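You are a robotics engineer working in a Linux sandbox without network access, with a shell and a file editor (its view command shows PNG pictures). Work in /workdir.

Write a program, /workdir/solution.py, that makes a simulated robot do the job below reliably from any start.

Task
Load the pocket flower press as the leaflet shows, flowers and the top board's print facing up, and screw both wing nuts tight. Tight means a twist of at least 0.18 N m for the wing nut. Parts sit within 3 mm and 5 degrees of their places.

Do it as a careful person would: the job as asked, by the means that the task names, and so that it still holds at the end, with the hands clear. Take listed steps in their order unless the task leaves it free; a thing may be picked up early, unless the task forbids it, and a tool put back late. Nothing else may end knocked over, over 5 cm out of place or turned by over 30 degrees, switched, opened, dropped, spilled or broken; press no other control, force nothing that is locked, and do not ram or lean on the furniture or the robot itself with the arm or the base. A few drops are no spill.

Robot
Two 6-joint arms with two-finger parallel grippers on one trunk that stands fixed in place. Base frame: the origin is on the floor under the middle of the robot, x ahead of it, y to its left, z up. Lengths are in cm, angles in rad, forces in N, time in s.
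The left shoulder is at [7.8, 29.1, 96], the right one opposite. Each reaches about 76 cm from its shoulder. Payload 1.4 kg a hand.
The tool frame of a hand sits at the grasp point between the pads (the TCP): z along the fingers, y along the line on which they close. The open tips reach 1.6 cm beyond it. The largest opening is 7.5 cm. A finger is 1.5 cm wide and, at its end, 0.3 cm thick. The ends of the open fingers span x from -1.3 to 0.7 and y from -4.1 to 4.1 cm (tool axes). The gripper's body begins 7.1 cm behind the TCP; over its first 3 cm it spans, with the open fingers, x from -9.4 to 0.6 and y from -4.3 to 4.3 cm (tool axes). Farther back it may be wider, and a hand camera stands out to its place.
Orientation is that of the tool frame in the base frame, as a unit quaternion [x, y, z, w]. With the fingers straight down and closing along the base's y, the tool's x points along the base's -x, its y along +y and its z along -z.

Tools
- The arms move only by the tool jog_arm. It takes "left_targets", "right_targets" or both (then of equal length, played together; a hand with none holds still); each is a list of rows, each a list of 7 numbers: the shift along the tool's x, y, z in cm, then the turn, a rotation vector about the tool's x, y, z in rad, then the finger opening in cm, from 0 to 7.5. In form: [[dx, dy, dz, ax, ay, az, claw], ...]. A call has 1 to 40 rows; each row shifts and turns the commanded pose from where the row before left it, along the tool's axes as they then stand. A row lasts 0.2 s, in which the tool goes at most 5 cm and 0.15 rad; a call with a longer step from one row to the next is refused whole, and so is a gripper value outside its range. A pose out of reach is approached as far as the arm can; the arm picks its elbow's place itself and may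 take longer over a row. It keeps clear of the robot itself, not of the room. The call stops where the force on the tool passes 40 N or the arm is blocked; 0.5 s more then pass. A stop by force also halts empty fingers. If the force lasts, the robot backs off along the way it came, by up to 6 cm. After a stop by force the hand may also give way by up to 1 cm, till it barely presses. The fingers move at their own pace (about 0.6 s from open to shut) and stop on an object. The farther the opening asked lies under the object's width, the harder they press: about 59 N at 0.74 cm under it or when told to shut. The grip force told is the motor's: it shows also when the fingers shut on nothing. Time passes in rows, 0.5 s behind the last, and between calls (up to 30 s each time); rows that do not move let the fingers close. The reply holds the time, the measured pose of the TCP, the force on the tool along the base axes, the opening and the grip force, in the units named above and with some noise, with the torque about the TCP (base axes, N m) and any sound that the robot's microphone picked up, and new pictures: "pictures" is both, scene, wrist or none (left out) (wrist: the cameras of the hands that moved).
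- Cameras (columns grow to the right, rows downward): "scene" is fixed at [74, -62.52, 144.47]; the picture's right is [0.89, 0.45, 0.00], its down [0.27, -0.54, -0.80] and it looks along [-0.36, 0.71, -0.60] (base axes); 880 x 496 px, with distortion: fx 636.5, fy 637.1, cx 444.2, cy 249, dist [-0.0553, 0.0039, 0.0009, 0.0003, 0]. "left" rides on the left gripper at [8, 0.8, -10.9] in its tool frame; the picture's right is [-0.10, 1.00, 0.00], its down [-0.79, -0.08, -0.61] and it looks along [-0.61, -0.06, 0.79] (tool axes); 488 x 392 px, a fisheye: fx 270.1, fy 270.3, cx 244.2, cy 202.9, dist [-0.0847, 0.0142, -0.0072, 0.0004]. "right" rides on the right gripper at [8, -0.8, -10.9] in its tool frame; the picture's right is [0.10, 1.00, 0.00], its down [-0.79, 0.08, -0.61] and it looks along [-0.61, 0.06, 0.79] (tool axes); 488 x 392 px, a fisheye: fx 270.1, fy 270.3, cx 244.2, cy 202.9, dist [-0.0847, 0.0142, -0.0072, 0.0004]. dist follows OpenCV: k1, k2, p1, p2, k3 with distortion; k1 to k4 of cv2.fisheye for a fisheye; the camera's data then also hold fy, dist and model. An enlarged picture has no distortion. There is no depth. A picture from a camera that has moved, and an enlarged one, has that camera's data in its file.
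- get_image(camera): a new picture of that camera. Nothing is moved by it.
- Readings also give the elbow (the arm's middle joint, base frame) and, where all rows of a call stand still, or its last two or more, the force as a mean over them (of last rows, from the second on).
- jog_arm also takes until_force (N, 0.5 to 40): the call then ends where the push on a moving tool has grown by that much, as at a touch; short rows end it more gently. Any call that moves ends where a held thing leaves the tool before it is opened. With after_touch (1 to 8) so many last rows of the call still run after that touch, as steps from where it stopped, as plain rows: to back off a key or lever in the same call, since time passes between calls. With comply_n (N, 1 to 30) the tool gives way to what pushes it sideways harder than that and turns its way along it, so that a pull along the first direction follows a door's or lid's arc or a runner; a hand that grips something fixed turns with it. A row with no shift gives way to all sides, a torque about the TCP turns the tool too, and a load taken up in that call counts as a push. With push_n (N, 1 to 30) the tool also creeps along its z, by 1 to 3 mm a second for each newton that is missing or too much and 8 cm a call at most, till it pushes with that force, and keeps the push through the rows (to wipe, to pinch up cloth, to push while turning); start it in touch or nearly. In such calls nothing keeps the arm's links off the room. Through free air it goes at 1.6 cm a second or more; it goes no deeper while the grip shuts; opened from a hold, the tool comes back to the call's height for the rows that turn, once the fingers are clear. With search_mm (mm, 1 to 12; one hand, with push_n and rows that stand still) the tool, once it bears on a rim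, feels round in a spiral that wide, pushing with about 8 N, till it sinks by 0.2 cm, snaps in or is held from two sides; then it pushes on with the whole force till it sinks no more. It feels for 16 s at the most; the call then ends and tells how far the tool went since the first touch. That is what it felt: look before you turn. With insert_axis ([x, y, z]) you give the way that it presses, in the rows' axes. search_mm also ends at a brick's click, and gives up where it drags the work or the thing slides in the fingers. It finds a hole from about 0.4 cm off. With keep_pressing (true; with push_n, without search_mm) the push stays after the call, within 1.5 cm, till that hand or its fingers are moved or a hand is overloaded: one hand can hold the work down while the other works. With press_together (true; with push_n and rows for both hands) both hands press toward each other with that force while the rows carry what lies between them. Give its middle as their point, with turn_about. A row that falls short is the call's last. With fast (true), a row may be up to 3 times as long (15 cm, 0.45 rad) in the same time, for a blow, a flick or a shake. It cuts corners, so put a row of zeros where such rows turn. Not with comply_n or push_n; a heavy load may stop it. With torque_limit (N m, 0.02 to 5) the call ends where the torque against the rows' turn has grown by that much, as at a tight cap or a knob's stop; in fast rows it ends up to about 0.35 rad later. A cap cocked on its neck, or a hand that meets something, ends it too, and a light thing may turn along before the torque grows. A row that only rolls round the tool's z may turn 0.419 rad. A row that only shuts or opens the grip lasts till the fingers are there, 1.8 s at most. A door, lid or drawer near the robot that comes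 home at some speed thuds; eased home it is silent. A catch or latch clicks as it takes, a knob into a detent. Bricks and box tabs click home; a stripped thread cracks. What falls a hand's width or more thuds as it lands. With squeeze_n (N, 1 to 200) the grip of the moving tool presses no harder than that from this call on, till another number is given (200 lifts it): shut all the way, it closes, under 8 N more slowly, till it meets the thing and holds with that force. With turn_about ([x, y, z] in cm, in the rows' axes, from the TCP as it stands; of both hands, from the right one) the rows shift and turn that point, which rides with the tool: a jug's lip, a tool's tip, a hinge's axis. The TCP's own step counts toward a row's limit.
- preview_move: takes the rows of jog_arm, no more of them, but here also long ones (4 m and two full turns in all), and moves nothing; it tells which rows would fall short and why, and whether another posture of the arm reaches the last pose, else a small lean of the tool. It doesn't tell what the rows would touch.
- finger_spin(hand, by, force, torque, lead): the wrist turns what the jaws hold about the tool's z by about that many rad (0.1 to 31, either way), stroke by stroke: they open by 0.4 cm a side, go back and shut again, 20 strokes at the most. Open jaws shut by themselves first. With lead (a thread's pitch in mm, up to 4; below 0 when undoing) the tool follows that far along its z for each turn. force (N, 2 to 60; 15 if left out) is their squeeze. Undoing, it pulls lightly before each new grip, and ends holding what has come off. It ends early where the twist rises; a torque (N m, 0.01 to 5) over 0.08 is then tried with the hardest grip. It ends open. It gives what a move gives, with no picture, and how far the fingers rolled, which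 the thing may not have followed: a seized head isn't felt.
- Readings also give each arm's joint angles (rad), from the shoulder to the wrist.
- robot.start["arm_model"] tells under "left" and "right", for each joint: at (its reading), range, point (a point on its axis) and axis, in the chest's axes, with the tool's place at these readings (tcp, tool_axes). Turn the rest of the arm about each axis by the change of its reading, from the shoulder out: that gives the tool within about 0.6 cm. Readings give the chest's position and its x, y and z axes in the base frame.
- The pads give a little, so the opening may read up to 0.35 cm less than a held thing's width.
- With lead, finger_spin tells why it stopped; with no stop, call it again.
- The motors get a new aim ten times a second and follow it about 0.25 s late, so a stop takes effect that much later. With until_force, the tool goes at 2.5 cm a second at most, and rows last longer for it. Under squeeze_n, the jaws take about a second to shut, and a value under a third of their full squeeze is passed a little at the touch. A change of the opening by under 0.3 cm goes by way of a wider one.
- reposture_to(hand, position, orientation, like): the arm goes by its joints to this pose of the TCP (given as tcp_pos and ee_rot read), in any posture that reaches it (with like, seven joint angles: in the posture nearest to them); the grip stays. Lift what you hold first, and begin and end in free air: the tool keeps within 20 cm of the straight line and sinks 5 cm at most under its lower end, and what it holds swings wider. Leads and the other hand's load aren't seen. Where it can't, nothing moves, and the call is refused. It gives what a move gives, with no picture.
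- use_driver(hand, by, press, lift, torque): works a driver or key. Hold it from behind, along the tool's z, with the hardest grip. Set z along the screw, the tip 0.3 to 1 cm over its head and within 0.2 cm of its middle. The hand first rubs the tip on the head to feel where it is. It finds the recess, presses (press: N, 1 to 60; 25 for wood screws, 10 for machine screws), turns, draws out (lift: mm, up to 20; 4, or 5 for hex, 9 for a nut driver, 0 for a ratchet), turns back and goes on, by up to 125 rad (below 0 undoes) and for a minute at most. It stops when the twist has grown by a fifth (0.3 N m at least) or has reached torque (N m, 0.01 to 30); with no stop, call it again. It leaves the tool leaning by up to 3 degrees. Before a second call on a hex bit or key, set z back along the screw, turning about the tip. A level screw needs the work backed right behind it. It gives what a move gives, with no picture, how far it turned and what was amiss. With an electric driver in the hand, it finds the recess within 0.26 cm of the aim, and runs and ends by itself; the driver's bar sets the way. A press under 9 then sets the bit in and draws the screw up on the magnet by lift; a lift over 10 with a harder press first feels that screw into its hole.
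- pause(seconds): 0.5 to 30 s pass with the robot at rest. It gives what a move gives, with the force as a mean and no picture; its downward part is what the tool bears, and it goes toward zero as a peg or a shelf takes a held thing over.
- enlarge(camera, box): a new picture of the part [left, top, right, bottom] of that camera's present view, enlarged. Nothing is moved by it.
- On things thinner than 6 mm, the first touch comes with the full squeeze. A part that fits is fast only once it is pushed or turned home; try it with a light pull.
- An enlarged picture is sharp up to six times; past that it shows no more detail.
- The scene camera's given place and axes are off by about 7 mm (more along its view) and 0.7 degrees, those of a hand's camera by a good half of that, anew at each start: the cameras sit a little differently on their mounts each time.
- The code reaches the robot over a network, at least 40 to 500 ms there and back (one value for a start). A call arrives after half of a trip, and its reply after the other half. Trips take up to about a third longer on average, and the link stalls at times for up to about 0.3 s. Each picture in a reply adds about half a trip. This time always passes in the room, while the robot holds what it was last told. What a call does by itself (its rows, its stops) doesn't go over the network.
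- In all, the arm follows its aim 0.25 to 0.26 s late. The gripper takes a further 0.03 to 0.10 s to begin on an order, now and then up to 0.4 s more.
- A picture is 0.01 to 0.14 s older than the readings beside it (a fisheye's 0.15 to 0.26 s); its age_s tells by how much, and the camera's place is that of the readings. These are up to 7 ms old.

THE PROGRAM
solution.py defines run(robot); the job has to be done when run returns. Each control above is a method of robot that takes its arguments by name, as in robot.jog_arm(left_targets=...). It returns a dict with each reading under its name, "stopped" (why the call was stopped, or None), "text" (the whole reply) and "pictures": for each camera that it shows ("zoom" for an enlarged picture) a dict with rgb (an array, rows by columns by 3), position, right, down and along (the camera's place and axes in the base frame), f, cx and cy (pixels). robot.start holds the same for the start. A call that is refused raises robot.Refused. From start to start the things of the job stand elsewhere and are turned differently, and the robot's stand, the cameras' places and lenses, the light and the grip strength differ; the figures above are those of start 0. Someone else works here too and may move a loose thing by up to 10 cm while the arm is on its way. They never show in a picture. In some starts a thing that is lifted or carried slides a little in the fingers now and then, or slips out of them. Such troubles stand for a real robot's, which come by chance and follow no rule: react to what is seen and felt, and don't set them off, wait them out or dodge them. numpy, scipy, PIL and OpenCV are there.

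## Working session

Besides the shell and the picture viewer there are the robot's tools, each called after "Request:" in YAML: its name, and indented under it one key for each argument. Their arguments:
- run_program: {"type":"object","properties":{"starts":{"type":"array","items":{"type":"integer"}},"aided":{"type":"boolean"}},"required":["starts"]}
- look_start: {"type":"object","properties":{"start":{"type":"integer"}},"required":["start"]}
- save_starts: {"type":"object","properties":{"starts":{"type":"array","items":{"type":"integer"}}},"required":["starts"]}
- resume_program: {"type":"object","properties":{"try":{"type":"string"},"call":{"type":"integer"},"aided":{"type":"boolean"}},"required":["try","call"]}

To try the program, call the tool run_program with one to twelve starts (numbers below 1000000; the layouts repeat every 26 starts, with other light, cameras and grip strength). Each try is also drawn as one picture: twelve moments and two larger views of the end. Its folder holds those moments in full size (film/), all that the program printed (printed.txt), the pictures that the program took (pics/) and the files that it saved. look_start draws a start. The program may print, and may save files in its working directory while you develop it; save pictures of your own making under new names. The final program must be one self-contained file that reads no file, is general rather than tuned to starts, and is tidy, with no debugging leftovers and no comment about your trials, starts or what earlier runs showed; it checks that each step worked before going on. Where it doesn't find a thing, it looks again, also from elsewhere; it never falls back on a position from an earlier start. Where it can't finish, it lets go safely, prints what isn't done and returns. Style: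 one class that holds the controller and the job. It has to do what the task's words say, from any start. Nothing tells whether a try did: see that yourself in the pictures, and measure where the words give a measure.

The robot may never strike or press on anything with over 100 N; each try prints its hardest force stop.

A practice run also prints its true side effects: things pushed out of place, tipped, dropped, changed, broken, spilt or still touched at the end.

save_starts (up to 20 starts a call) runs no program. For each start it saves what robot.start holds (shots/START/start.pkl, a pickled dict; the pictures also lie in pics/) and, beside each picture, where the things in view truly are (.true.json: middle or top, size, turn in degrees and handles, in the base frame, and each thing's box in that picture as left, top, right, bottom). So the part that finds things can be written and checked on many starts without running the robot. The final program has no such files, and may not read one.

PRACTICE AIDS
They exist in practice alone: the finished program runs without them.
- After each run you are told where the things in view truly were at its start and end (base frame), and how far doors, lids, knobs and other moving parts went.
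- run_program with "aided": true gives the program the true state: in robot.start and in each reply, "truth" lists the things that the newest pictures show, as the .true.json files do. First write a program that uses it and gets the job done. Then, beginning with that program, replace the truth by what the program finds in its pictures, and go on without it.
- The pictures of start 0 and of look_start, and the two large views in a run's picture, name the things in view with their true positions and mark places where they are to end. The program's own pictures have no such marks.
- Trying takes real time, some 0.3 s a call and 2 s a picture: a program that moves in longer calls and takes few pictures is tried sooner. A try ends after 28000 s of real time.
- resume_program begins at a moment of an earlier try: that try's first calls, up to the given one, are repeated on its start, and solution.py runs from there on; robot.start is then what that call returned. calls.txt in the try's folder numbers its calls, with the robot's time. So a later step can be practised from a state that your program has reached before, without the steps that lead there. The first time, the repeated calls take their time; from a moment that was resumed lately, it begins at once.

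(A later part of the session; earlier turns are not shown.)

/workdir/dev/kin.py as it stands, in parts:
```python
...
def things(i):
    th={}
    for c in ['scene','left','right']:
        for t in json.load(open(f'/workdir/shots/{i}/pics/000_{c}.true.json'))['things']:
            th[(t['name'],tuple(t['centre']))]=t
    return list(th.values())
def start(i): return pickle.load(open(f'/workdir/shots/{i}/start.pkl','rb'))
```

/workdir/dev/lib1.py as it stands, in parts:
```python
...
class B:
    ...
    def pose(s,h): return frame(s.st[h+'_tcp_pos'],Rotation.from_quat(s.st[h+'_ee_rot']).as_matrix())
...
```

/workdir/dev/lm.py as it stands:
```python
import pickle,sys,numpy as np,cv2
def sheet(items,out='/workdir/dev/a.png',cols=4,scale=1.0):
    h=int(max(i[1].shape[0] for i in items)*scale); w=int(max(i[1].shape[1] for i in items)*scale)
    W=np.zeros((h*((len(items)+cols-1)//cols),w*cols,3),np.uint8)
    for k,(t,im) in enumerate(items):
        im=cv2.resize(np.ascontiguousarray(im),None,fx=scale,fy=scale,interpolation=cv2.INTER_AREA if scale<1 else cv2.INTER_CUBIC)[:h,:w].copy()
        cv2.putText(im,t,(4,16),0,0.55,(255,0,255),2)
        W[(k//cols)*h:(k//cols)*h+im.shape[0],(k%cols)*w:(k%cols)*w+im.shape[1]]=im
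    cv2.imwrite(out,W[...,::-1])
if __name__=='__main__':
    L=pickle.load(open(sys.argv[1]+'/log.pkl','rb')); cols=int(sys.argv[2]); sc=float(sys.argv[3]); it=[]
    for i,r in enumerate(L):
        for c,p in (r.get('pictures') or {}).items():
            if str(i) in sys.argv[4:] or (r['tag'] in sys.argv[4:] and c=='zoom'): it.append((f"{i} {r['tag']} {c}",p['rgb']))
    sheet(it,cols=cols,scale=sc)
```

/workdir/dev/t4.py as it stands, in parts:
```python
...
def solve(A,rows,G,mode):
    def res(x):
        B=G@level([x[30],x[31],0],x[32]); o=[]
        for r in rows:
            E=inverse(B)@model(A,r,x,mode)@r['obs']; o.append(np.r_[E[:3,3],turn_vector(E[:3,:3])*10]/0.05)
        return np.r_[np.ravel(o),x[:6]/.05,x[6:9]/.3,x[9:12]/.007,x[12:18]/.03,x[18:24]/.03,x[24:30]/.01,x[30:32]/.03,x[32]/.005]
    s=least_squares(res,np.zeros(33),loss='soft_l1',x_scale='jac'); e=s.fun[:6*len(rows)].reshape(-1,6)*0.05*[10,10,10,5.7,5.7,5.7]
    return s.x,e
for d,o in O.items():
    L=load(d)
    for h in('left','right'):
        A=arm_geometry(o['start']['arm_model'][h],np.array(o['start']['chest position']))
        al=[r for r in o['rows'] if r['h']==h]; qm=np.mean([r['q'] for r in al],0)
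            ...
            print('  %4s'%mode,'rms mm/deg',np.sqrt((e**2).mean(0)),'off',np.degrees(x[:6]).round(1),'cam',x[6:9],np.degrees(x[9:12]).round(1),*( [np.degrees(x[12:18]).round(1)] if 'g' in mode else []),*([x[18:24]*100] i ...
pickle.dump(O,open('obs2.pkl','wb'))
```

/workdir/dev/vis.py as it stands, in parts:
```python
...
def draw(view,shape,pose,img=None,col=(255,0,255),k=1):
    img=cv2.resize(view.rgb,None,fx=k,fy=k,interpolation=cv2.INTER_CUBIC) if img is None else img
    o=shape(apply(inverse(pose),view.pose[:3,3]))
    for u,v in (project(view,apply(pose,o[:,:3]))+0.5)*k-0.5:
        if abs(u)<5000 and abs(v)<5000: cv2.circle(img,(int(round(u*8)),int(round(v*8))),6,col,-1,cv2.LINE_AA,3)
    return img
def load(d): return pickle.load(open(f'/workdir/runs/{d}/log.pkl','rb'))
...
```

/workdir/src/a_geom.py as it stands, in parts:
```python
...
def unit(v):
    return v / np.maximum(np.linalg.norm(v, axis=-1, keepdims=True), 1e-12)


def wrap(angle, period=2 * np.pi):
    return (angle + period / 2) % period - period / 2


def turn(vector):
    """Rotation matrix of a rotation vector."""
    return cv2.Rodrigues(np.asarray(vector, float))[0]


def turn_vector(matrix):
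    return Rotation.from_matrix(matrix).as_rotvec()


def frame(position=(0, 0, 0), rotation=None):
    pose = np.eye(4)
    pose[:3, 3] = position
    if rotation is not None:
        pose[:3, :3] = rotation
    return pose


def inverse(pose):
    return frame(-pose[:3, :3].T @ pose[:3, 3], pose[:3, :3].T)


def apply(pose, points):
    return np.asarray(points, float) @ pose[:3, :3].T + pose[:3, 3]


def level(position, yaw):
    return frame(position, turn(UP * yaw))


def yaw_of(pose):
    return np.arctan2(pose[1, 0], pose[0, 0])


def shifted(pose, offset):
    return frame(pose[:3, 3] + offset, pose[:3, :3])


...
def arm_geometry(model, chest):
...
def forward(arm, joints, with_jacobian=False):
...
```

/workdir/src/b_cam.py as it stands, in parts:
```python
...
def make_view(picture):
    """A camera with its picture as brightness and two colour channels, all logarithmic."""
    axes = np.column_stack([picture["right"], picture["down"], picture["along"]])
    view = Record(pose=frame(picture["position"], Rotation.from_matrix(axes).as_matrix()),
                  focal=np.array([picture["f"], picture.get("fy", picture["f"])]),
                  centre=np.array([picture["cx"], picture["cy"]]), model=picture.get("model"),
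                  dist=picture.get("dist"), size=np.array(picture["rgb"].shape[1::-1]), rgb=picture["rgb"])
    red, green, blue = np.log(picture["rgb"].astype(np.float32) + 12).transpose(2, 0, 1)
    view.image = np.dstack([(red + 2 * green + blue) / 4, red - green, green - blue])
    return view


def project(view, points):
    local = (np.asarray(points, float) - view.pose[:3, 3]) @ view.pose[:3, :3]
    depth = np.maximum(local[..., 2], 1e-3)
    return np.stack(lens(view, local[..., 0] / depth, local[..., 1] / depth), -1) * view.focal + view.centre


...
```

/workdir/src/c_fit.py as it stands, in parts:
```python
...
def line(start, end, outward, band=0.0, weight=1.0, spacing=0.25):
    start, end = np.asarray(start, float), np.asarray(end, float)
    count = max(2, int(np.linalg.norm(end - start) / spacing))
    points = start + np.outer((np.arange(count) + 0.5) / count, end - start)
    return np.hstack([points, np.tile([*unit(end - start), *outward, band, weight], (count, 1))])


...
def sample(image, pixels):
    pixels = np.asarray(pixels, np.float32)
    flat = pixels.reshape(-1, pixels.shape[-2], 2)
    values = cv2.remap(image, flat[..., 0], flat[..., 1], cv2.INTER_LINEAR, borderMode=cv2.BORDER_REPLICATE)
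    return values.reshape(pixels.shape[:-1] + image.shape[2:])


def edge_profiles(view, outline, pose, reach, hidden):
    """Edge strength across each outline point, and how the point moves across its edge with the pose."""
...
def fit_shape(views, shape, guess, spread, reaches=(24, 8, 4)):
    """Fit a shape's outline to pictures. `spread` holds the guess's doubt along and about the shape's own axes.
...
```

View /workdir/dev/a.png

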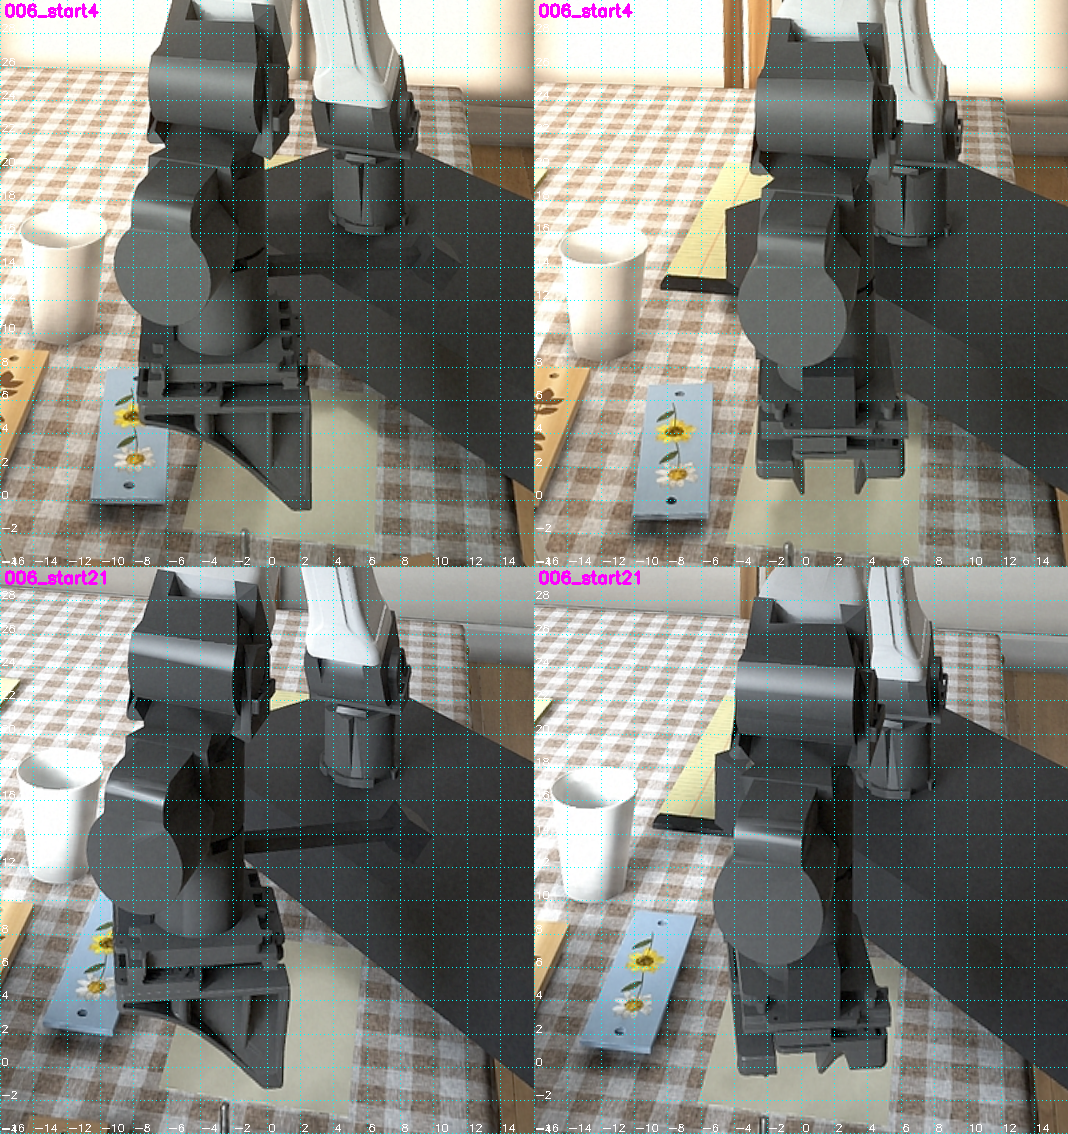

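```bash
cd /workdir; cat > src/e_find.py <<'E'


def top_down(view, pose, xs, ys):
    """The picture as it falls on the xy plane of `pose` (rows along y), and where it is valid."""
    points = apply(pose, np.dstack([*np.meshgrid(xs, ys), np.zeros((len(ys), len(xs)))]))
    pixels = project(view, points)
    valid = np.all((pixels > 1) & (pixels < view.size - 2), -1) & ((points - view.pose[:3, 3]) @ view.pose[:3, 2] > 1)
    if view.hidden is not None:
        valid &= sample(view.hidden, pixels) < 0.05
    return sample(view.image, pixels), valid


def find_plates(view, middle, radius, length, width, grain=0.2, slack=0.2, count=10):
    """Level poses of plain-bordered rectangles round `middle`, best first, each with its score."""
    axis = np.arange(-radius, radius + grain / 2, grain)
    image, valid = top_down(view, frame(middle), axis, axis)
    valid = cv2.erode(valid.astype(np.float32), np.ones((5, 5)))
    image = cv2.GaussianBlur(image, (0, 0), 0.7) * np.float32([1.0, 1.8, 1.5])
    gy, gx = np.gradient(image, axis=(0, 1))
    xx, xy, yy = ((a * b).sum(2) for a, b in ((gx, gx), (gx, gy), (gy, gy)))
    usual = cv2.GaussianBlur(np.sqrt(xx + yy) * valid, (0, 0), 4 / grain) / (cv2.GaussianBlur(valid, (0, 0), 4 / grain) + 1e-6)
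    floor = (0.5 * usual) ** 2 + 1e-5
    layers = np.dstack([xx, xy, yy, floor])
    size, cells = len(axis), lambda cm: max(1, int(round(cm / grain)))
    best, best_yaw = np.zeros((size, size), np.float32), np.zeros((size, size), np.float32)

    def pair(edge, busy, span, gap):
        """Scores of two parallel edges that run along the rows, `gap` apart, with plain bands inside them."""
        edge, calm = (cv2.blur(a, (cells(span) | 1, 1)) for a in (edge, 1 - busy))
        calm = cv2.blur(calm, (1, cells(0.4) | 1))
        sides = [cv2.dilate(edge * np.roll(calm, s * cells(0.7), 0), np.ones((2 * cells(slack + 0.01 * gap) + 1, 1))) for s in (1, -1)]
        return np.roll(sides[0], -cells(gap / 2), 0), np.roll(sides[1], cells(gap / 2), 0)

    for yaw in np.radians(np.arange(-90, 90, 3)):
        spin = cv2.getRotationMatrix2D(((size - 1) / 2, (size - 1) / 2), np.degrees(yaw), 1.0)
        xx, xy, yy, floor = cv2.split(cv2.warpAffine(layers, spin, (size, size)))
        shown = cv2.warpAffine(valid, spin, (size, size))
        c, s = np.float32(np.cos(yaw)), np.float32(np.sin(yaw))
        along = c * c * xx + 2 * c * s * xy + s * s * yy
        across, floor = xx + yy - along, floor + 1e-9
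        busy = (xx + yy) / (xx + yy + floor) * shown + 0.4 * (1 - shown)
        blind = 0.3 * (1 - shown)
        sides = pair(across / (across + 3 * along + floor) * shown + blind, busy, length - 1.5, width)
        ends = pair((along / (along + 3 * across + floor) * shown + blind).T.copy(), busy.T.copy(), width - 1.2, length)
        score = np.maximum(sides[0] * sides[1], 0) ** 0.3 * np.maximum(ends[0] * ends[1], 0).T ** 0.2
        score = cv2.warpAffine(score, spin, (size, size), flags=cv2.WARP_INVERSE_MAP | cv2.INTER_LINEAR)
        score = cv2.blur(score, (2 * cells(slack) + 1,) * 2)
        best_yaw[score > best] = yaw
        best = np.maximum(best, score)
    x, y = np.meshgrid(axis, axis)
    best[np.hypot(x, y) > radius - length / 2] = 0
    found = []
    while len(found) < count and best.max() > 0:
        at = np.unravel_index(best.argmax(), best.shape)
        yaw = best_yaw[at]
        found.append(Record(pose=level(middle + np.array([x[at], y[at], 0]), yaw), score=float(best[at])))
        dx, dy = x - x[at], y - y[at]
        best[(np.abs(dx * np.cos(yaw) + dy * np.sin(yaw)) < length / 2) & (np.abs(dy * np.cos(yaw) - dx * np.sin(yaw)) < width * 0.75)] = 0
    return found
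E
sed -i 's/dist=picture.get("dist"), size=np.array(picture\["rgb"\].shape\[1::-1\]), rgb=picture\["rgb"\])/dist=picture.get("dist"), size=np.array(picture["rgb"].shape[1::-1]), rgb=picture["rgb"], hidden=None)/' src/b_cam.py
cd dev; cat > t12.py <<'E'
from vis import *
from kin import things,start
names=['pocket press base','fern blotter','vent card','daisy blotter','top board']
ims=[]
for i in range(26):
    s=start(i); v=make_view(s['pictures']['scene']); t0=time.time()
    F=find_plates(v,np.array([48,14,78.1]),50,16,5.2,count=12); T=[t for t in things(i) if t['name'] in names]
    out='%2d %.1fs '%(i,time.time()-t0); used=set()
    for t in T:
        d=[np.linalg.norm(f.pose[:2,3]-t['centre'][:2]) for f in F]; k=int(np.argmin(d)); dy=np.degrees(wrap(yaw_of(F[k].pose)-np.radians(t['yaw']),np.pi))
        if d[k]<3.5 and abs(dy)<8: used.add(k); out+=' %s#%d %.2f(%.1f)'%(t['name'][:1],k,F[k].score,d[k])
        else: out+=' %s MISSING    '%t['name'][:1]
    print(out,' false',[(round(f.score,2),*f.pose[:2,3].round().astype(int).tolist()) for k,f in enumerate(F) if k not in used][:2])
E
python t12.py
```

```text
 0 0.9s  p#4 0.40(0.9) f#2 0.61(0.9) v#1 0.61(0.8) d#3 0.58(0.9) v#0 0.61(1.0) t MISSING      false [(0.38, 82, 10), (0.35, 38, 32)]
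 1 0.9s  p#8 0.34(0.9) f#0 0.62(0.6) v#1 0.60(1.0) d#2 0.60(1.2) v#3 0.57(0.6) t#4 0.40(0.7)  false [(0.39, 81, 2), (0.37, 25, 36)]
 2 1.0s  p#5 0.32(1.7) f#0 0.69(1.3) v#2 0.58(1.3) d#3 0.53(2.0) v#1 0.61(1.1) t#4 0.33(3.2)  false [(0.31, 13, -1), (0.3, 88, 6)]
 3 1.0s  p#5 0.35(1.1) f#0 0.60(0.9) v#2 0.50(1.2) d#3 0.44(1.8) v#1 0.52(1.0) t#4 0.36(2.9)  false [(0.35, 42, 21), (0.32, 29, 47)]
 4 1.0s  p#4 0.35(2.5) f#0 0.62(2.9) v#2 0.57(3.4) d MISSING     v MISSING     t MISSING      false [(0.59, 26, -1), (0.5, 28, 29)]
 5 0.9s  p#5 0.35(1.4) f#0 0.60(1.1) v#1 0.51(1.3) d#3 0.47(1.7) v#2 0.51(1.3) t#4 0.35(2.4)  false [(0.31, 82, 2), (0.31, 31, 19)]
 6 1.1s  p#4 0.40(1.6) f#0 0.68(1.3) v#2 0.61(1.6) d#3 0.59(1.9) v#1 0.61(1.7) t#5 0.37(1.6)  false [(0.32, 25, 23), (0.31, 80, 15)]
 7 1.0s  p#4 0.46(1.2) f#0 0.63(0.4) v#2 0.56(0.9) d#3 0.54(1.4) v#1 0.57(0.8) t#7 0.33(1.0)  false [(0.33, 29, 20), (0.33, 27, 7)]
 8 0.9s  p#5 0.33(1.6) f#0 0.60(1.4) v#1 0.54(1.7) d#3 0.50(1.6) v#2 0.54(1.3) t#4 0.34(0.9)  false [(0.32, 86, 4), (0.3, 24, 10)]
 9 1.0s  p#4 0.45(1.1) f#0 0.62(0.6) v#3 0.55(0.8) d#1 0.60(0.8) v#2 0.57(1.1) t#5 0.39(0.3)  false [(0.33, 25, 45), (0.31, 44, 24)]
10 1.0s  p#4 0.42(2.7) f#0 0.63(2.4) v#3 0.57(2.8) d#2 0.60(3.2) v#1 0.62(2.7) t#5 0.41(3.0)  false [(0.34, 39, 54), (0.33, 80, 5)]
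11 0.9s  p#4 0.45(1.6) f#0 0.61(1.2) v#2 0.55(1.3) d#1 0.59(1.3) v#3 0.55(1.4) t#5 0.39(0.9)  false [(0.33, 82, 0), (0.31, 35, 53)]
12 0.9s  p#7 0.29(1.4) f#1 0.62(1.1) v#2 0.54(1.5) d#0 0.64(1.9) v#5 0.33(1.4) t#3 0.37(1.6)  false [(0.34, 76, 0), (0.29, 81, 3)]
13 0.9s  p#5 0.34(1.5) f#0 0.62(1.2) v#2 0.39(1.4) d#1 0.41(1.7) v#4 0.34(1.1) t#3 0.36(2.4)  false [(0.29, 47, 53), (0.28, 44, 38)]
14 1.0s  p#4 0.42(0.7) f#0 0.64(0.1) v#3 0.58(0.4) d#1 0.60(0.8) v#2 0.60(0.5) t#5 0.37(0.3)  false [(0.31, 23, 40), (0.31, 13, 24)]
15 0.8s  p#5 0.39(0.3) f#0 0.67(0.3) v#2 0.59(0.2) d#3 0.56(0.5) v#1 0.63(0.1) t#4 0.41(0.7)  false [(0.34, 83, 7), (0.31, 38, 37)]
16 0.9s  p#5 0.33(2.3) f#0 0.63(1.7) v#2 0.51(2.1) d#1 0.55(2.3) v#3 0.51(2.1) t#4 0.33(1.8)  false [(0.32, 36, 53), (0.31, 25, 2)]
17 0.8s  p#6 0.36(0.4) f#0 0.65(0.7) v#2 0.58(0.4) d#1 0.62(0.5) v#3 0.58(0.3) t#4 0.40(1.4)  false [(0.39, 26, 44), (0.33, 82, 9)]
18 0.9s  p#2 0.41(1.7) f#0 0.65(1.3) v#1 0.62(1.7) d#4 0.34(2.0) v#6 0.32(1.4) t#3 0.34(2.8)  false [(0.32, 74, 5), (0.3, 78, 9)]
19 0.9s  p#6 0.33(2.8) f#0 0.68(2.3) v#3 0.59(2.8) d#2 0.61(3.4) v#1 0.62(2.5) t MISSING      false [(0.39, 47, 41), (0.33, 44, 30)]
20 0.7s  p#3 0.38(1.3) f#0 0.60(1.5) v#4 0.35(1.5) d#2 0.41(1.3) v#1 0.52(1.3) t MISSING      false [(0.35, 56, 42), (0.3, 55, 47)]
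21 1.0s  p#4 0.41(1.9) f#0 0.65(1.2) v#3 0.59(1.7) d#2 0.59(1.8) v#1 0.61(1.6) t MISSING      false [(0.31, 37, 26), (0.3, 76, 4)]
22 0.8s  p#8 0.32(0.9) f#0 0.66(0.9) v#1 0.58(0.8) d#2 0.58(0.9) v#3 0.54(1.1) t#4 0.43(0.9)  false [(0.36, 83, 0), (0.34, 44, 36)]
23 0.8s  p#4 0.42(1.7) f#0 0.62(1.5) v#2 0.59(2.0) d#1 0.60(2.5) v#3 0.58(1.5) t#5 0.37(2.3)  false [(0.34, 25, 8), (0.34, 43, 51)]
24 0.8s  p MISSING     f#0 0.63(3.4) v MISSING     d MISSING     v MISSING     t MISSING      false [(0.49, 52, 2), (0.45, 40, 19)]
25 0.9s  p#4 0.32(2.5) f#0 0.65(1.9) v#2 0.42(2.7) d#1 0.49(3.5) v#3 0.42(2.2) t MISSING      false [(0.31, 38, 43), (0.28, 88, 12)]
```

```bash
cd /workdir/dev; cat > t13.py <<'E'
from vis import *
import glob,json
from kin import start
it=[]
for i in (1,8,17):
    s=start(i); v=make_view(s['pictures']['left']); T=frame(s['left_tcp_pos'],Rotation.from_quat(s['left_ee_rot']).as_matrix())
    im=cv2.resize(v.rgb,None,fx=1.3,fy=1.3)
    for sg in(1,-1):
        P=np.array([(0.7,3.75,-7),(0.7,3.75,1.6),(0.7,4.1,1.6),(0.7,4.1,-7),(0.7,3.75,-7),(-9.4,3.75,-7),(-9.4,3.75,-5),(-0.6,3.75,1.6),(0.7,3.75,1.6)])*[1,sg,1]
        Q=np.vstack([np.linspace(a,b,10) for a,b in zip(P,P[1:])])
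        cv2.polylines(im,[(project(v,apply(T,Q))*1.3).astype(np.int32)],False,(255,0,255),1)
    it.append((str(i),im))
sheet(it,cols=3)
E
python t13.py
```

```text
(no output)
```

View /workdir/dev/a.png

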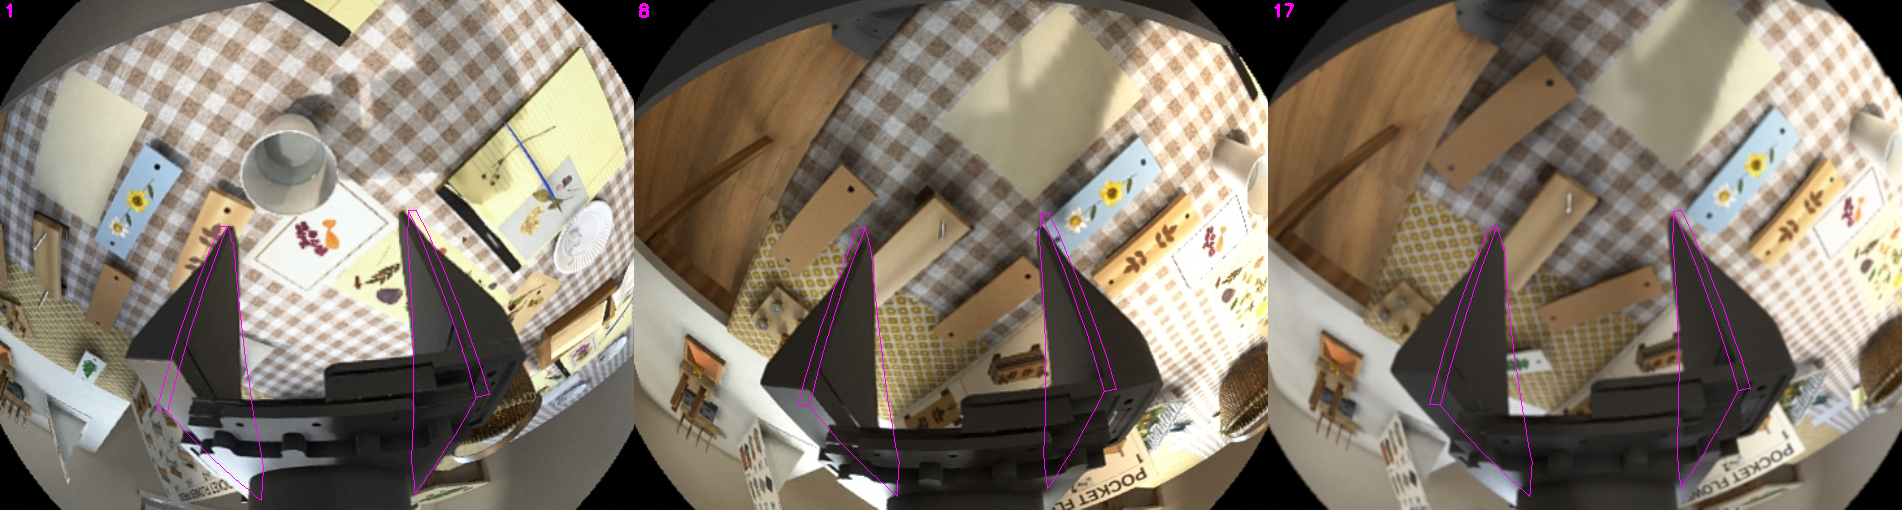

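```bash
cd /workdir/dev; cat > t14.py <<'E'
from vis import *
from kin import start
it=[]
for h,sg in (('left',1),('left',-1)):
  acc=[];acc2=[]
  for i in range(26):
    for hh,m in(('left',1),('right',-1)):
      s=start(i); v=make_view(s['pictures'][hh]); T=frame(s[hh+'_tcp_pos'],Rotation.from_quat(s[hh+'_ee_rot']).as_matrix())
      a,b=np.meshgrid(np.arange(1,8,0.02),np.arange(3,-8,-0.02))
      acc.append(sample(v.image[...,0].copy(),project(v,apply(T,np.dstack([a*0+0.7,a*sg*m,b])))))
      a,b=np.meshgrid(np.arange(-10,2,0.02),np.arange(3,-8,-0.02))
      acc2.append(sample(v.image[...,0].copy(),project(v,apply(T,np.dstack([a,a*0+3.75*sg*m,b])))))
  for A,x0 in((acc,1),(acc2,-10)):
    A=np.array(A); M=np.median(A,0); im=np.repeat(((M-M.min())/(M.max()-M.min())*255).astype(np.uint8)[...,None],3,2)
    for g in range(0,im.shape[1],50): im[::4,g]=(0,255,255); cv2.putText(im,str(x0+g//50),(g+1,545),0,0.4,(255,0,255),1)
    for g in range(0,550,50): im[g,::4]=(0,255,255); cv2.putText(im,str(3-g//50),(1,g+12),0,0.4,(255,0,255),1)
    it.append(im)
cv2.imwrite('a.png',np.hstack(it)[...,::-1])
E
python t14.py
```

```text
(no output)
```

View /workdir/dev/a.png

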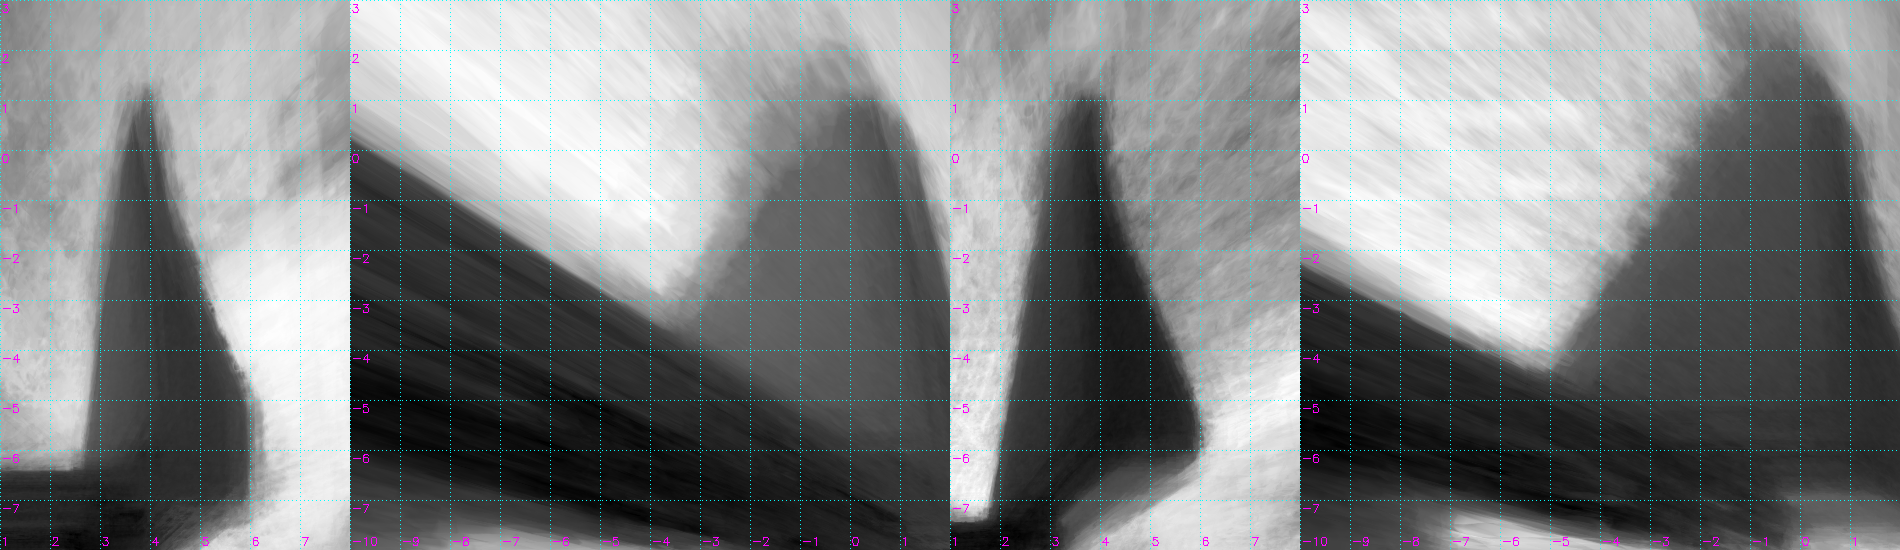

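```bash
cd /workdir/dev; cat > t15.py <<'E'
from vis import *
from kin import start
V=[]
for i in range(26):
    for hh in('left','right'):
      s=start(i); v=make_view(s['pictures'][hh]); A=arm_geometry(s['arm_model'][hh],np.array(s['chest position'])); v.pose=inverse(A.tool)@v.pose; v.w=s[hh+'_width']; V.append(v)
print(V[0].pose,V[1].pose, np.std([v.pose for v in V[::2]],0).max())
def mk(p,w):
    E=[]
    for s in(1,-1):
        f=lambda x,dy,z:(x,s*(w/2+dy),z)
        E+=[line(f(.7,p[0],.8),f(.7,p[1],-.8),(0,s,0),0.0,1,.1),line(f(.7,p[2],-1.6),f(.7,p[3],-4.8),(0,s,0),0.3,1,.2),
            line(f(p[4],0,.8),f(p[5],0,-2.8),(0,-s,0),0.0,1,.15),line(f(.7,-.05,p[6]),f(.7,.2,p[6]),(0,0,1),0,1,.05)]
    E+=[line((.6,-1.5,p[7]),(.6,-.2,p[7]),(0,0,1),0,0.001,.2)]
    return np.vstack(E)
p=np.array([.35,.62,.9,2.1,-1.2,-4.,1.25,-7.2])
for it in range(6):
    P=[];Q=[];num=np.zeros((8,8));rhs=np.zeros(8)
    for v in V:
        f=fit_shape([v],lambda e:mk(p,v.w),np.eye(4) if it==0 else v.fit,[.4,.4,.4,.002,.002,.002],(14,5,3)); v.fit=f.pose; v.q=f.quality
    mean=np.median([v.fit[:3,3] for v in V],0)
    def res(pp):
        o=[]
        for v in V: 
            uv=project(v,apply(shifted(v.fit,-mean),mk(pp,v.w)[:,:3])); o.append(np.sum((uv-v.target)*v.n,1)*v.wt)
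        return np.concatenate(o)
    cnt=len(mk(p,7.5))
    def mk(p,w):
        E=[]
        def ln(a,b,o,band,wt,n): return line(a,b,o,band,wt,np.linalg.norm(np.subtract(a,b))/(n+.5))
        for s in(1,-1):
            f=lambda x,dy,z:(x,s*(w/2+dy),z)
            E+=[ln(f(.7,p[0],.8),f(.7,p[1],-.8),(0,s,0),0,1,14),ln(f(.7,p[2],-1.6),f(.7,p[3],-4.8),(0,s,0),0.3,1,18),
                ln(f(p[4],0,.8),f(p[5],0,-2.8),(0,-s,0),0.0,1,28),ln(f(.7,-.05,p[6]),f(.7,.2,p[6]),(0,0,1),0,1,5)]
        return np.vstack(E)
    for v in V:
        o=mk(p,v.w); sl,off,mer,wt=edge_profiles(v,o,v.fit,4,None)
        here=project(v,apply(v.fit,o[:,:3])); t=unit(project(v,apply(v.fit,o[:,:3]+.01*o[:,3:6]))-here); n=t[:,::-1]*[1,-1]
        n*=np.sign(np.sum((project(v,apply(v.fit,o[:,:3]+.01*o[:,6:9]))-here)*n,1))[:,None]
        v.n=n; v.target=here+n*np.clip(off[:,:1],-5,5); v.wt=mer[:,0]
    s=least_squares(res,p,loss='soft_l1',f_scale=.5); p=s.x
    for v in V: v.fit=shifted(v.fit,-mean)
    print(it,p.round(3).tolist(),mean,'std',np.std([v.fit[:3,3] for v in V],0),'q',np.percentile([v.q for v in V],[0,10,50]),'res',np.median(abs(s.fun)))
for i in(2,4,21):
    for k in(0,1):
        v=V[2*i+k]; E=inverse(v.pose)@inverse(v.fit)@v.pose; print(i,k,E[:3,3],v.q)
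O=sorted(V,key=lambda v:v.q)
sheet([('%.2f'%v.q,draw(v,lambda e:mk(p,v.w),v.fit,k=2)[250:700,150:850]) for v in O[:3]+O[25:26]],cols=2)
E
python t15.py; cat > t16.py <<'E'
exec(open('t4.py').read().split('for d,o in O.items')[0].replace('obs.pkl','obs2.pkl'))
for d,o in O.items():
    for h in('left','right'):
        A=arm_geometry(o['start']['arm_model'][h],np.array(o['start']['chest position']))
        x,e=solve(A,[r for r in o['rows'] if r['h']==h and r['quality']>0.6],o['G'],'b'); print(d,h,x[6:9],np.degrees(x[9:12]),np.degrees(x[:6]))
E
python t16.py
```

```text
[[ -0.1   -0.79  -0.61   7.96]
 [  1.    -0.08  -0.06   0.7 ]
 [  0.    -0.61   0.79 -10.93]
 [  0.     0.     0.     1.  ]] [[  0.1   -0.79  -0.61   8.06]
 [  1.     0.08   0.06  -0.77]
 [  0.    -0.61   0.79 -11.01]
 [  0.     0.     0.     1.  ]] 0.07285657808437523
0 [0.221, 0.506, 0.71, 2.028, -1.356, -3.669, 1.176, -7.2] [-0.09  0.01 -0.15] std [0.38 0.25 0.44] q [0.49 0.74 0.78] res 0.2714615828035795
1 [0.211, 0.496, 0.688, 2.015, -1.35, -3.692, 1.165, -7.2] [-0.01  0.01 -0.01] std [0.38 0.26 0.4 ] q [0.8  0.86 0.9 ] res 0.20915062078347138
2 [0.212, 0.497, 0.688, 2.016, -1.347, -3.69, 1.165, -7.2] [ 0.    0.01 -0.01] std [0.38 0.26 0.4 ] q [0.81 0.87 0.91] res 0.18057824452056156
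3 [0.214, 0.498, 0.689, 2.017, -1.347, -3.69, 1.168, -7.2] [ 0.    0.01 -0.  ] std [0.38 0.26 0.4 ] q [0.81 0.87 0.91] res 0.16678044433048078
4 [0.215, 0.499, 0.69, 2.018, -1.346, -3.689, 1.17, -7.2] [ 0.    0.01 -0.  ] std [0.38 0.26 0.4 ] q [0.81 0.87 0.91] res 0.1617728852132581
5 [0.215, 0.499, 0.691, 2.019, -1.346, -3.689, 1.172, -7.2] [ 0.    0.01 -0.  ] std [0.38 0.26 0.4 ] q [0.81 0.87 0.91] res 0.160254558505154
2 0 [-0.16  0.5   0.79] 0.9087931076227521
2 1 [0.62 0.68 0.26] 0.9048180856647794
4 0 [ 0.04  0.15 -0.2 ] 0.9063354745669221
4 1 [ 0.39 -0.26 -0.2 ] 0.8999017383239546
21 0 [-0.11  0.33 -0.65] 0.8711592589528716
21 1 [-0.1   0.02  0.21] 0.8366777989857245
006_start2 left [-0.03  0.56  0.6 ] [ 0.38 -0.02 -0.01] [ 0.03 -0.11  0.68 -0.49 -0.02  1.12]
006_start2 right [ 0.6   0.69 -0.23] [-0.44  0.14 -0.03] [-0.07  0.19  1.   -1.29 -0.03 -0.3 ]
006_start4 left [ 0.08  0.38 -0.49] [ 0.33 -0.01 -0.05] [-0.93  0.49  0.36  0.99 -0.42  0.14]
006_start4 right [ 0.46 -0.24 -0.51] [ 0.41 -0.06 -0.13] [-1.54  0.9  -0.27  1.63 -0.71  2.02]
006_start21 left [-0.11  0.45 -1.09] [-0.34 -0.5  -0.13] [-0.28  1.8  -1.71  1.8   0.48 -4.96]
006_start21 right [ 0.12 -0.11 -0.05] [-0.18 -0.51 -0.44] [ 0.77 -1.46  2.64 -3.68  0.73 -0.32]
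```

View /workdir/dev/a.png

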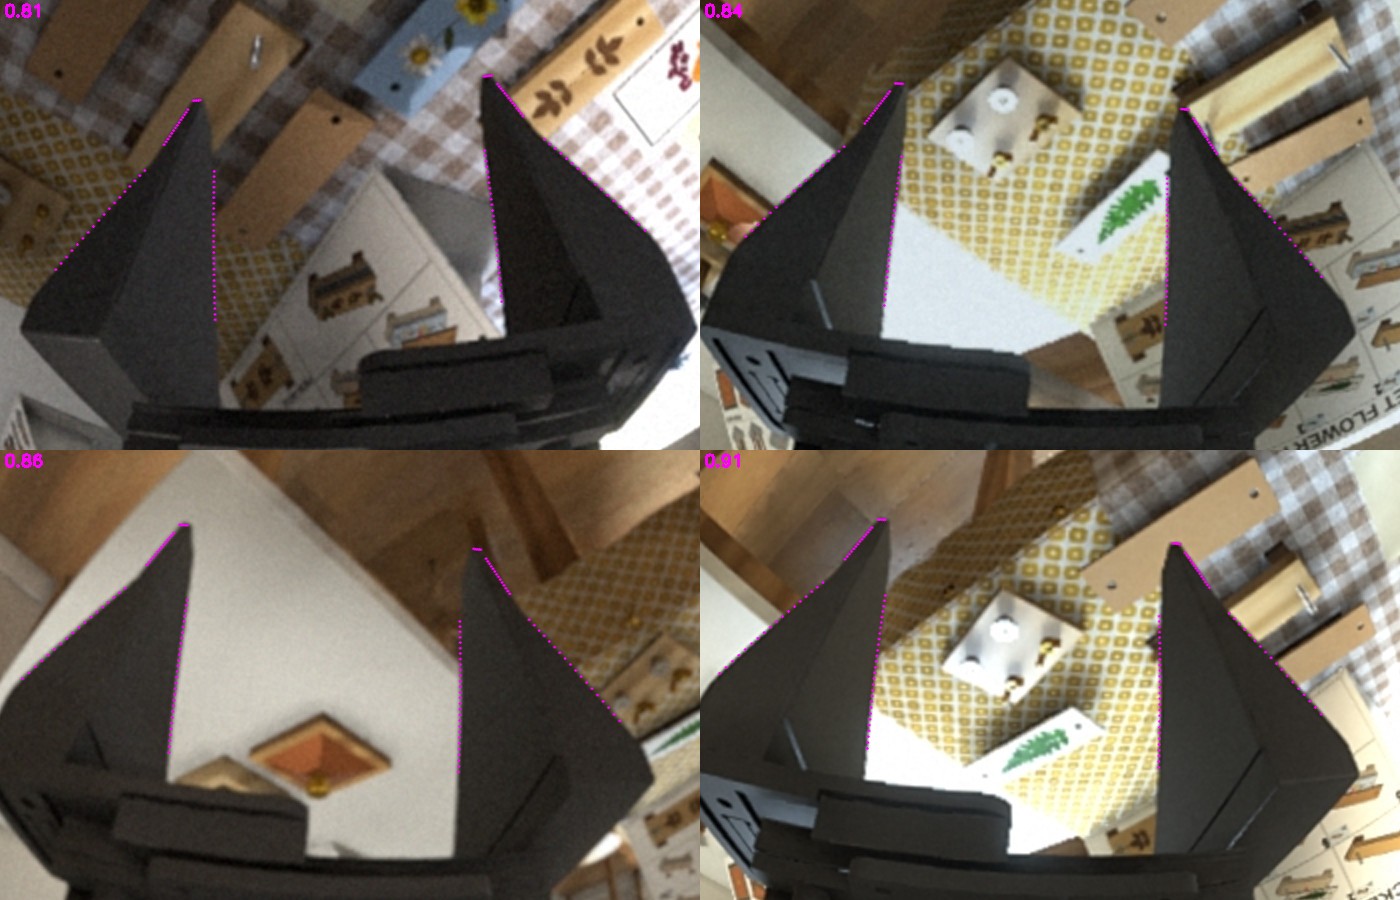

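```bash
cd /workdir/dev; cat > t17.py <<'E'
from vis import *
O=pickle.load(open('obs2.pkl','rb'))
FM={('006_start2','left'):[-0.16,0.5,0.79],('006_start2','right'):[0.62,0.68,0.26],('006_start4','left'):[0.04,0.15,-0.2],('006_start4','right'):[0.39,-0.26,-0.2],('006_start21','left'):[-0.11,0.33,-0.65],('006_start21','right'):[-0.1,0.02,0.21]}
def grav(A,q):
    T,J=forward(A,q,True); c=apply(T,[-4.2,0,-12]); return -(J[:3]+np.cross(J[3:].T,c-T[:3,3]).T)[2]
def solve(A,rows,G,mode,fm):
    def res(x):
        B=G@level([x[12],x[13],x[15]],x[14]); o=[]
        for r in rows:
            q=r['q']; dq=x[:6]+x[17:23]*np.tanh((r['qc']-q)/0.003)+x[23:29]*r['g']/40
            C=forward(A,q+dq)@r['M']@frame(x[6:9],turn(x[9:12])); Z=r['obs'].copy(); Z[:3,3]*=1+x[16]
            E=inverse(B)@C@Z; o.append(np.r_[E[:3,3],turn_vector(E[:3,:3])*10]/0.05)
        return np.r_[np.ravel(o),x[:6]/.05,(x[6:9]-fm)/(.06 if 'f' in mode else 2),x[9:12]/.007,x[12:14]/1,x[14]/.05,x[15]/(1 if 'z' in mode else 1e-4),x[16]/(.1 if 's' in mode else 1e-6),x[17:23]/.01,x[23:29]/(.03 if 'g' in mode else 1e-6)]
    s=least_squares(res,np.zeros(29),loss='soft_l1',x_scale='jac',max_nfev=15); e=s.fun[:6*len(rows)].reshape(-1,6)*0.05*[10,10,10,5.7,5.7,5.7]
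    return s.x,e,s.cost
for d,o in O.items():
    for h in('left','right'):
        A=arm_geometry(o['start']['arm_model'][h],np.array(o['start']['chest position']))
        rows=[r for r in o['rows'] if r['h']==h and r['quality']>0.6][:18]
        for r in rows: r['M']=inverse(forward(A,r['q']))@r['cam']; r['g']=grav(A,r['q'])
        fm=np.array(FM[d,h])
        for mode in('','zs','f','fz','fs'):
            x,e,c=solve(A,rows,o['G'],mode,fm); print(d,h,'%3s'%mode,'cost %.1f'%c,np.sqrt((e**2).mean(0)),'cam-f',x[6:9]-fm,'xy',x[12:14],'z %.2f s %.2f%%'%(x[15],x[16]*100),'bl',(x[17:23]*1000).round(1))
E
time python t17.py
```

```text
006_start2 left     cost 19.7 [0.42 0.17 0.36 0.3  0.16 0.1 ] cam-f [ 0.15  0.08 -0.14] xy [0.14 0.05] z 0.00 s -0.00% bl [-3.1 -0.1 -0.3 -0.7 -1.  -1.2]
006_start2 left  zs cost 19.7 [0.41 0.18 0.36 0.3  0.17 0.1 ] cam-f [ 0.15  0.07 -0.11] xy [0.13 0.04] z 0.03 s -0.24% bl [-3.1 -0.  -0.3 -0.8 -1.  -1.3]
006_start2 left   f cost 21.7 [0.47 0.21 0.36 0.3  0.16 0.1 ] cam-f [ 0.04  0.02 -0.07] xy [0.16 0.06] z -0.00 s -0.00% bl [-3.1  0.1 -0.1 -0.5 -1.3 -1.1]
006_start2 left  fz cost 21.5 [0.47 0.21 0.35 0.3  0.16 0.1 ] cam-f [ 0.04  0.01 -0.06] xy [0.18 0.06] z -0.14 s -0.00% bl [-3.1 -0.  -0.1 -0.5 -1.3 -1.1]
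006_start2 left  fs cost 20.8 [0.44 0.21 0.35 0.3  0.17 0.1 ] cam-f [ 0.04  0.02 -0.02] xy [0.12 0.05] z -0.00 s -0.68% bl [-3.1 -0.  -0.4 -0.9 -1.2 -1.3]
006_start2 right     cost 47.0 [0.52 0.53 0.61 0.44 0.37 0.25] cam-f [ 0.07  0.1  -0.51] xy [0.01 0.3 ] z 0.00 s -0.00% bl [-3.  -0.2  0.2  0.1  1.   1.3]
006_start2 right  zs cost 46.5 [0.53 0.54 0.56 0.44 0.37 0.25] cam-f [ 0.07  0.07 -0.41] xy [0.   0.27] z 0.10 s -0.71% bl [-3.  -0.2  0.1  0.1  1.   1.3]
006_start2 right   f cost 54.1 [0.53 0.56 0.62 0.44 0.36 0.25] cam-f [ 0.03  0.01 -0.42] xy [0.01 0.29] z -0.00 s -0.00% bl [-2.9 -0.2  0.2 -0.   0.5  1.2]
006_start2 right  fz cost 53.9 [0.54 0.57 0.6  0.45 0.36 0.25] cam-f [ 0.03 -0.   -0.41] xy [0.01 0.32] z -0.21 s -0.00% bl [-2.9 -0.3  0.3  0.   0.5  1.3]
006_start2 right  fs cost 50.2 [0.58 0.64 0.5  0.47 0.37 0.25] cam-f [ 0.02 -0.03 -0.15] xy [0.01 0.25] z 0.00 s -1.90% bl [-3.  -0.3  0.1  0.2  0.8  1.5]
006_start4 left     cost 52.8 [0.4  0.43 0.87 0.82 0.31 0.26] cam-f [ 0.07  0.22 -0.31] xy [-0.54 -0.28] z -0.00 s -0.00% bl [-3.3 -0.9 -0.1 -0.7 -2.  -0.7]
006_start4 left  zs cost 52.2 [0.42 0.41 0.81 0.82 0.31 0.26] cam-f [ 0.05  0.15 -0.22] xy [-0.52 -0.29] z -0.29 s -0.32% bl [-3.2 -1.  -0.1 -0.8 -2.2 -0.9]
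006_start4 left   f cost 58.2 [0.45 0.41 0.92 0.83 0.31 0.26] cam-f [ 0.02  0.09 -0.21] xy [-0.56 -0.28] z -0.00 s -0.00% bl [-3.2 -0.8  0.  -1.1 -2.4 -0.9]
006_start4 left  fz cost 55.4 [0.47 0.42 0.79 0.83 0.31 0.26] cam-f [ 0.01  0.03 -0.14] xy [-0.49 -0.29] z -0.62 s -0.00% bl [-3.1 -1.  -0.  -0.9 -2.5 -0.9]
006_start4 left  fs cost 55.0 [0.44 0.4  0.92 0.83 0.31 0.26] cam-f [ 0.02  0.06 -0.03] xy [-0.59 -0.28] z -0.00 s -1.43% bl [-3.2 -0.7 -0.3 -1.1 -2.4 -1.3]
006_start4 right     cost 96.3 [0.53 0.7  1.46 1.03 0.64 0.33] cam-f [ 0.07 -0.05 -0.32] xy [-0.3  -0.28] z -0.00 s -0.00% bl [-3.  -0.9  0.8  1.2 -0.7 -2. ]
006_start4 right  zs cost 95.1 [0.56 0.67 1.42 1.03 0.64 0.33] cam-f [ 0.06 -0.13 -0.14] xy [-0.3  -0.28] z -0.12 s -1.02% bl [-3.  -0.8  0.8  1.3 -0.8 -2. ]
006_start4 right   f cost 100.9 [0.54 0.69 1.48 1.03 0.63 0.34] cam-f [ 0.02 -0.04 -0.28] xy [-0.29 -0.26] z -0.00 s -0.00% bl [-3.  -1.   0.8  1.2 -0.9 -2. ]
006_start4 right  fz cost 100.5 [0.54 0.71 1.46 1.04 0.63 0.34] cam-f [ 0.02 -0.07 -0.26] xy [-0.3  -0.22] z -0.23 s -0.00% bl [-2.9 -1.1  0.8  1.3 -0.9 -1.9]
006_start4 right  fs cost 96.8 [0.6  0.63 1.41 1.03 0.63 0.34] cam-f [ 0.02 -0.07 -0.04] xy [-0.29 -0.27] z 0.00 s -1.81% bl [-3.2 -0.7  1.   1.3 -0.8 -2.2]
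006_start21 left     cost 42.7 [0.41 0.54 0.72 0.36 0.31 0.21] cam-f [ 0.05  0.2  -0.5 ] xy [-0.58 -0.18] z -0.00 s -0.00% bl [-2.8 -0.7 -0.1 -0.6 -0.5  0.9]
006_start21 left  zs cost 42.0 [0.42 0.52 0.69 0.36 0.31 0.21] cam-f [ 0.03  0.14 -0.4 ] xy [-0.56 -0.18] z -0.27 s -0.37% bl [-2.8 -0.8 -0.1 -0.5 -0.6  0.9]
006_start21 left   f cost 50.2 [0.48 0.57 0.76 0.37 0.3  0.21] cam-f [ 0.02  0.06 -0.36] xy [-0.6  -0.16] z -0.00 s -0.00% bl [-3.  -0.4  0.2 -0.7 -1.   1.1]
006_start21 left  fz cost 47.8 [0.51 0.6  0.65 0.37 0.32 0.21] cam-f [ 0.01  0.02 -0.29] xy [-0.54 -0.18] z -0.56 s -0.00% bl [-3.  -0.7  0.2 -0.2 -1.1  1.2]
006_start21 left  fs cost 46.4 [0.46 0.5  0.85 0.36 0.31 0.21] cam-f [ 0.01  0.03 -0.09] xy [-0.58 -0.17] z -0.00 s -1.91% bl [-2.9 -0.4 -0.2 -0.9 -1.   0.7]
006_start21 right     cost 112.2 [0.81 0.76 1.82 0.87 0.58 0.24] cam-f [ 0.36 -0.04 -0.24] xy [0.12 0.95] z 0.00 s 0.00% bl [-3.8  0.   0.1  1.1 -2.4 -3.7]
006_start21 right  zs cost 109.8 [0.72 0.71 1.89 0.86 0.59 0.24] cam-f [ 0.35  0.05 -0.55] xy [0.12 0.95] z -0.11 s 1.96% bl [-3.7 -0.2  0.4  1.4 -2.6 -3.7]
006_start21 right   f cost 116.6 [0.8  0.77 1.83 0.88 0.59 0.24] cam-f [ 0.04 -0.05 -0.19] xy [0.13 0.96] z 0.00 s 0.00% bl [-3.8 -0.   0.1  1.  -2.6 -3.6]
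006_start21 right  fz cost 116.6 [0.8  0.77 1.84 0.88 0.59 0.24] cam-f [ 0.04 -0.05 -0.19] xy [0.13 0.96] z 0.01 s 0.00% bl [-3.8  0.   0.1  0.9 -2.6 -3.6]
006_start21 right  fs cost 116.5 [0.78 0.76 1.84 0.88 0.59 0.24] cam-f [ 0.04 -0.04 -0.23] xy [0.13 0.96] z -0.00 s 0.26% bl [-3.7 -0.   0.2  1.  -2.6 -3.6]
real	0m41.432s
user	0m40.853s
sys	0m0.135s
```

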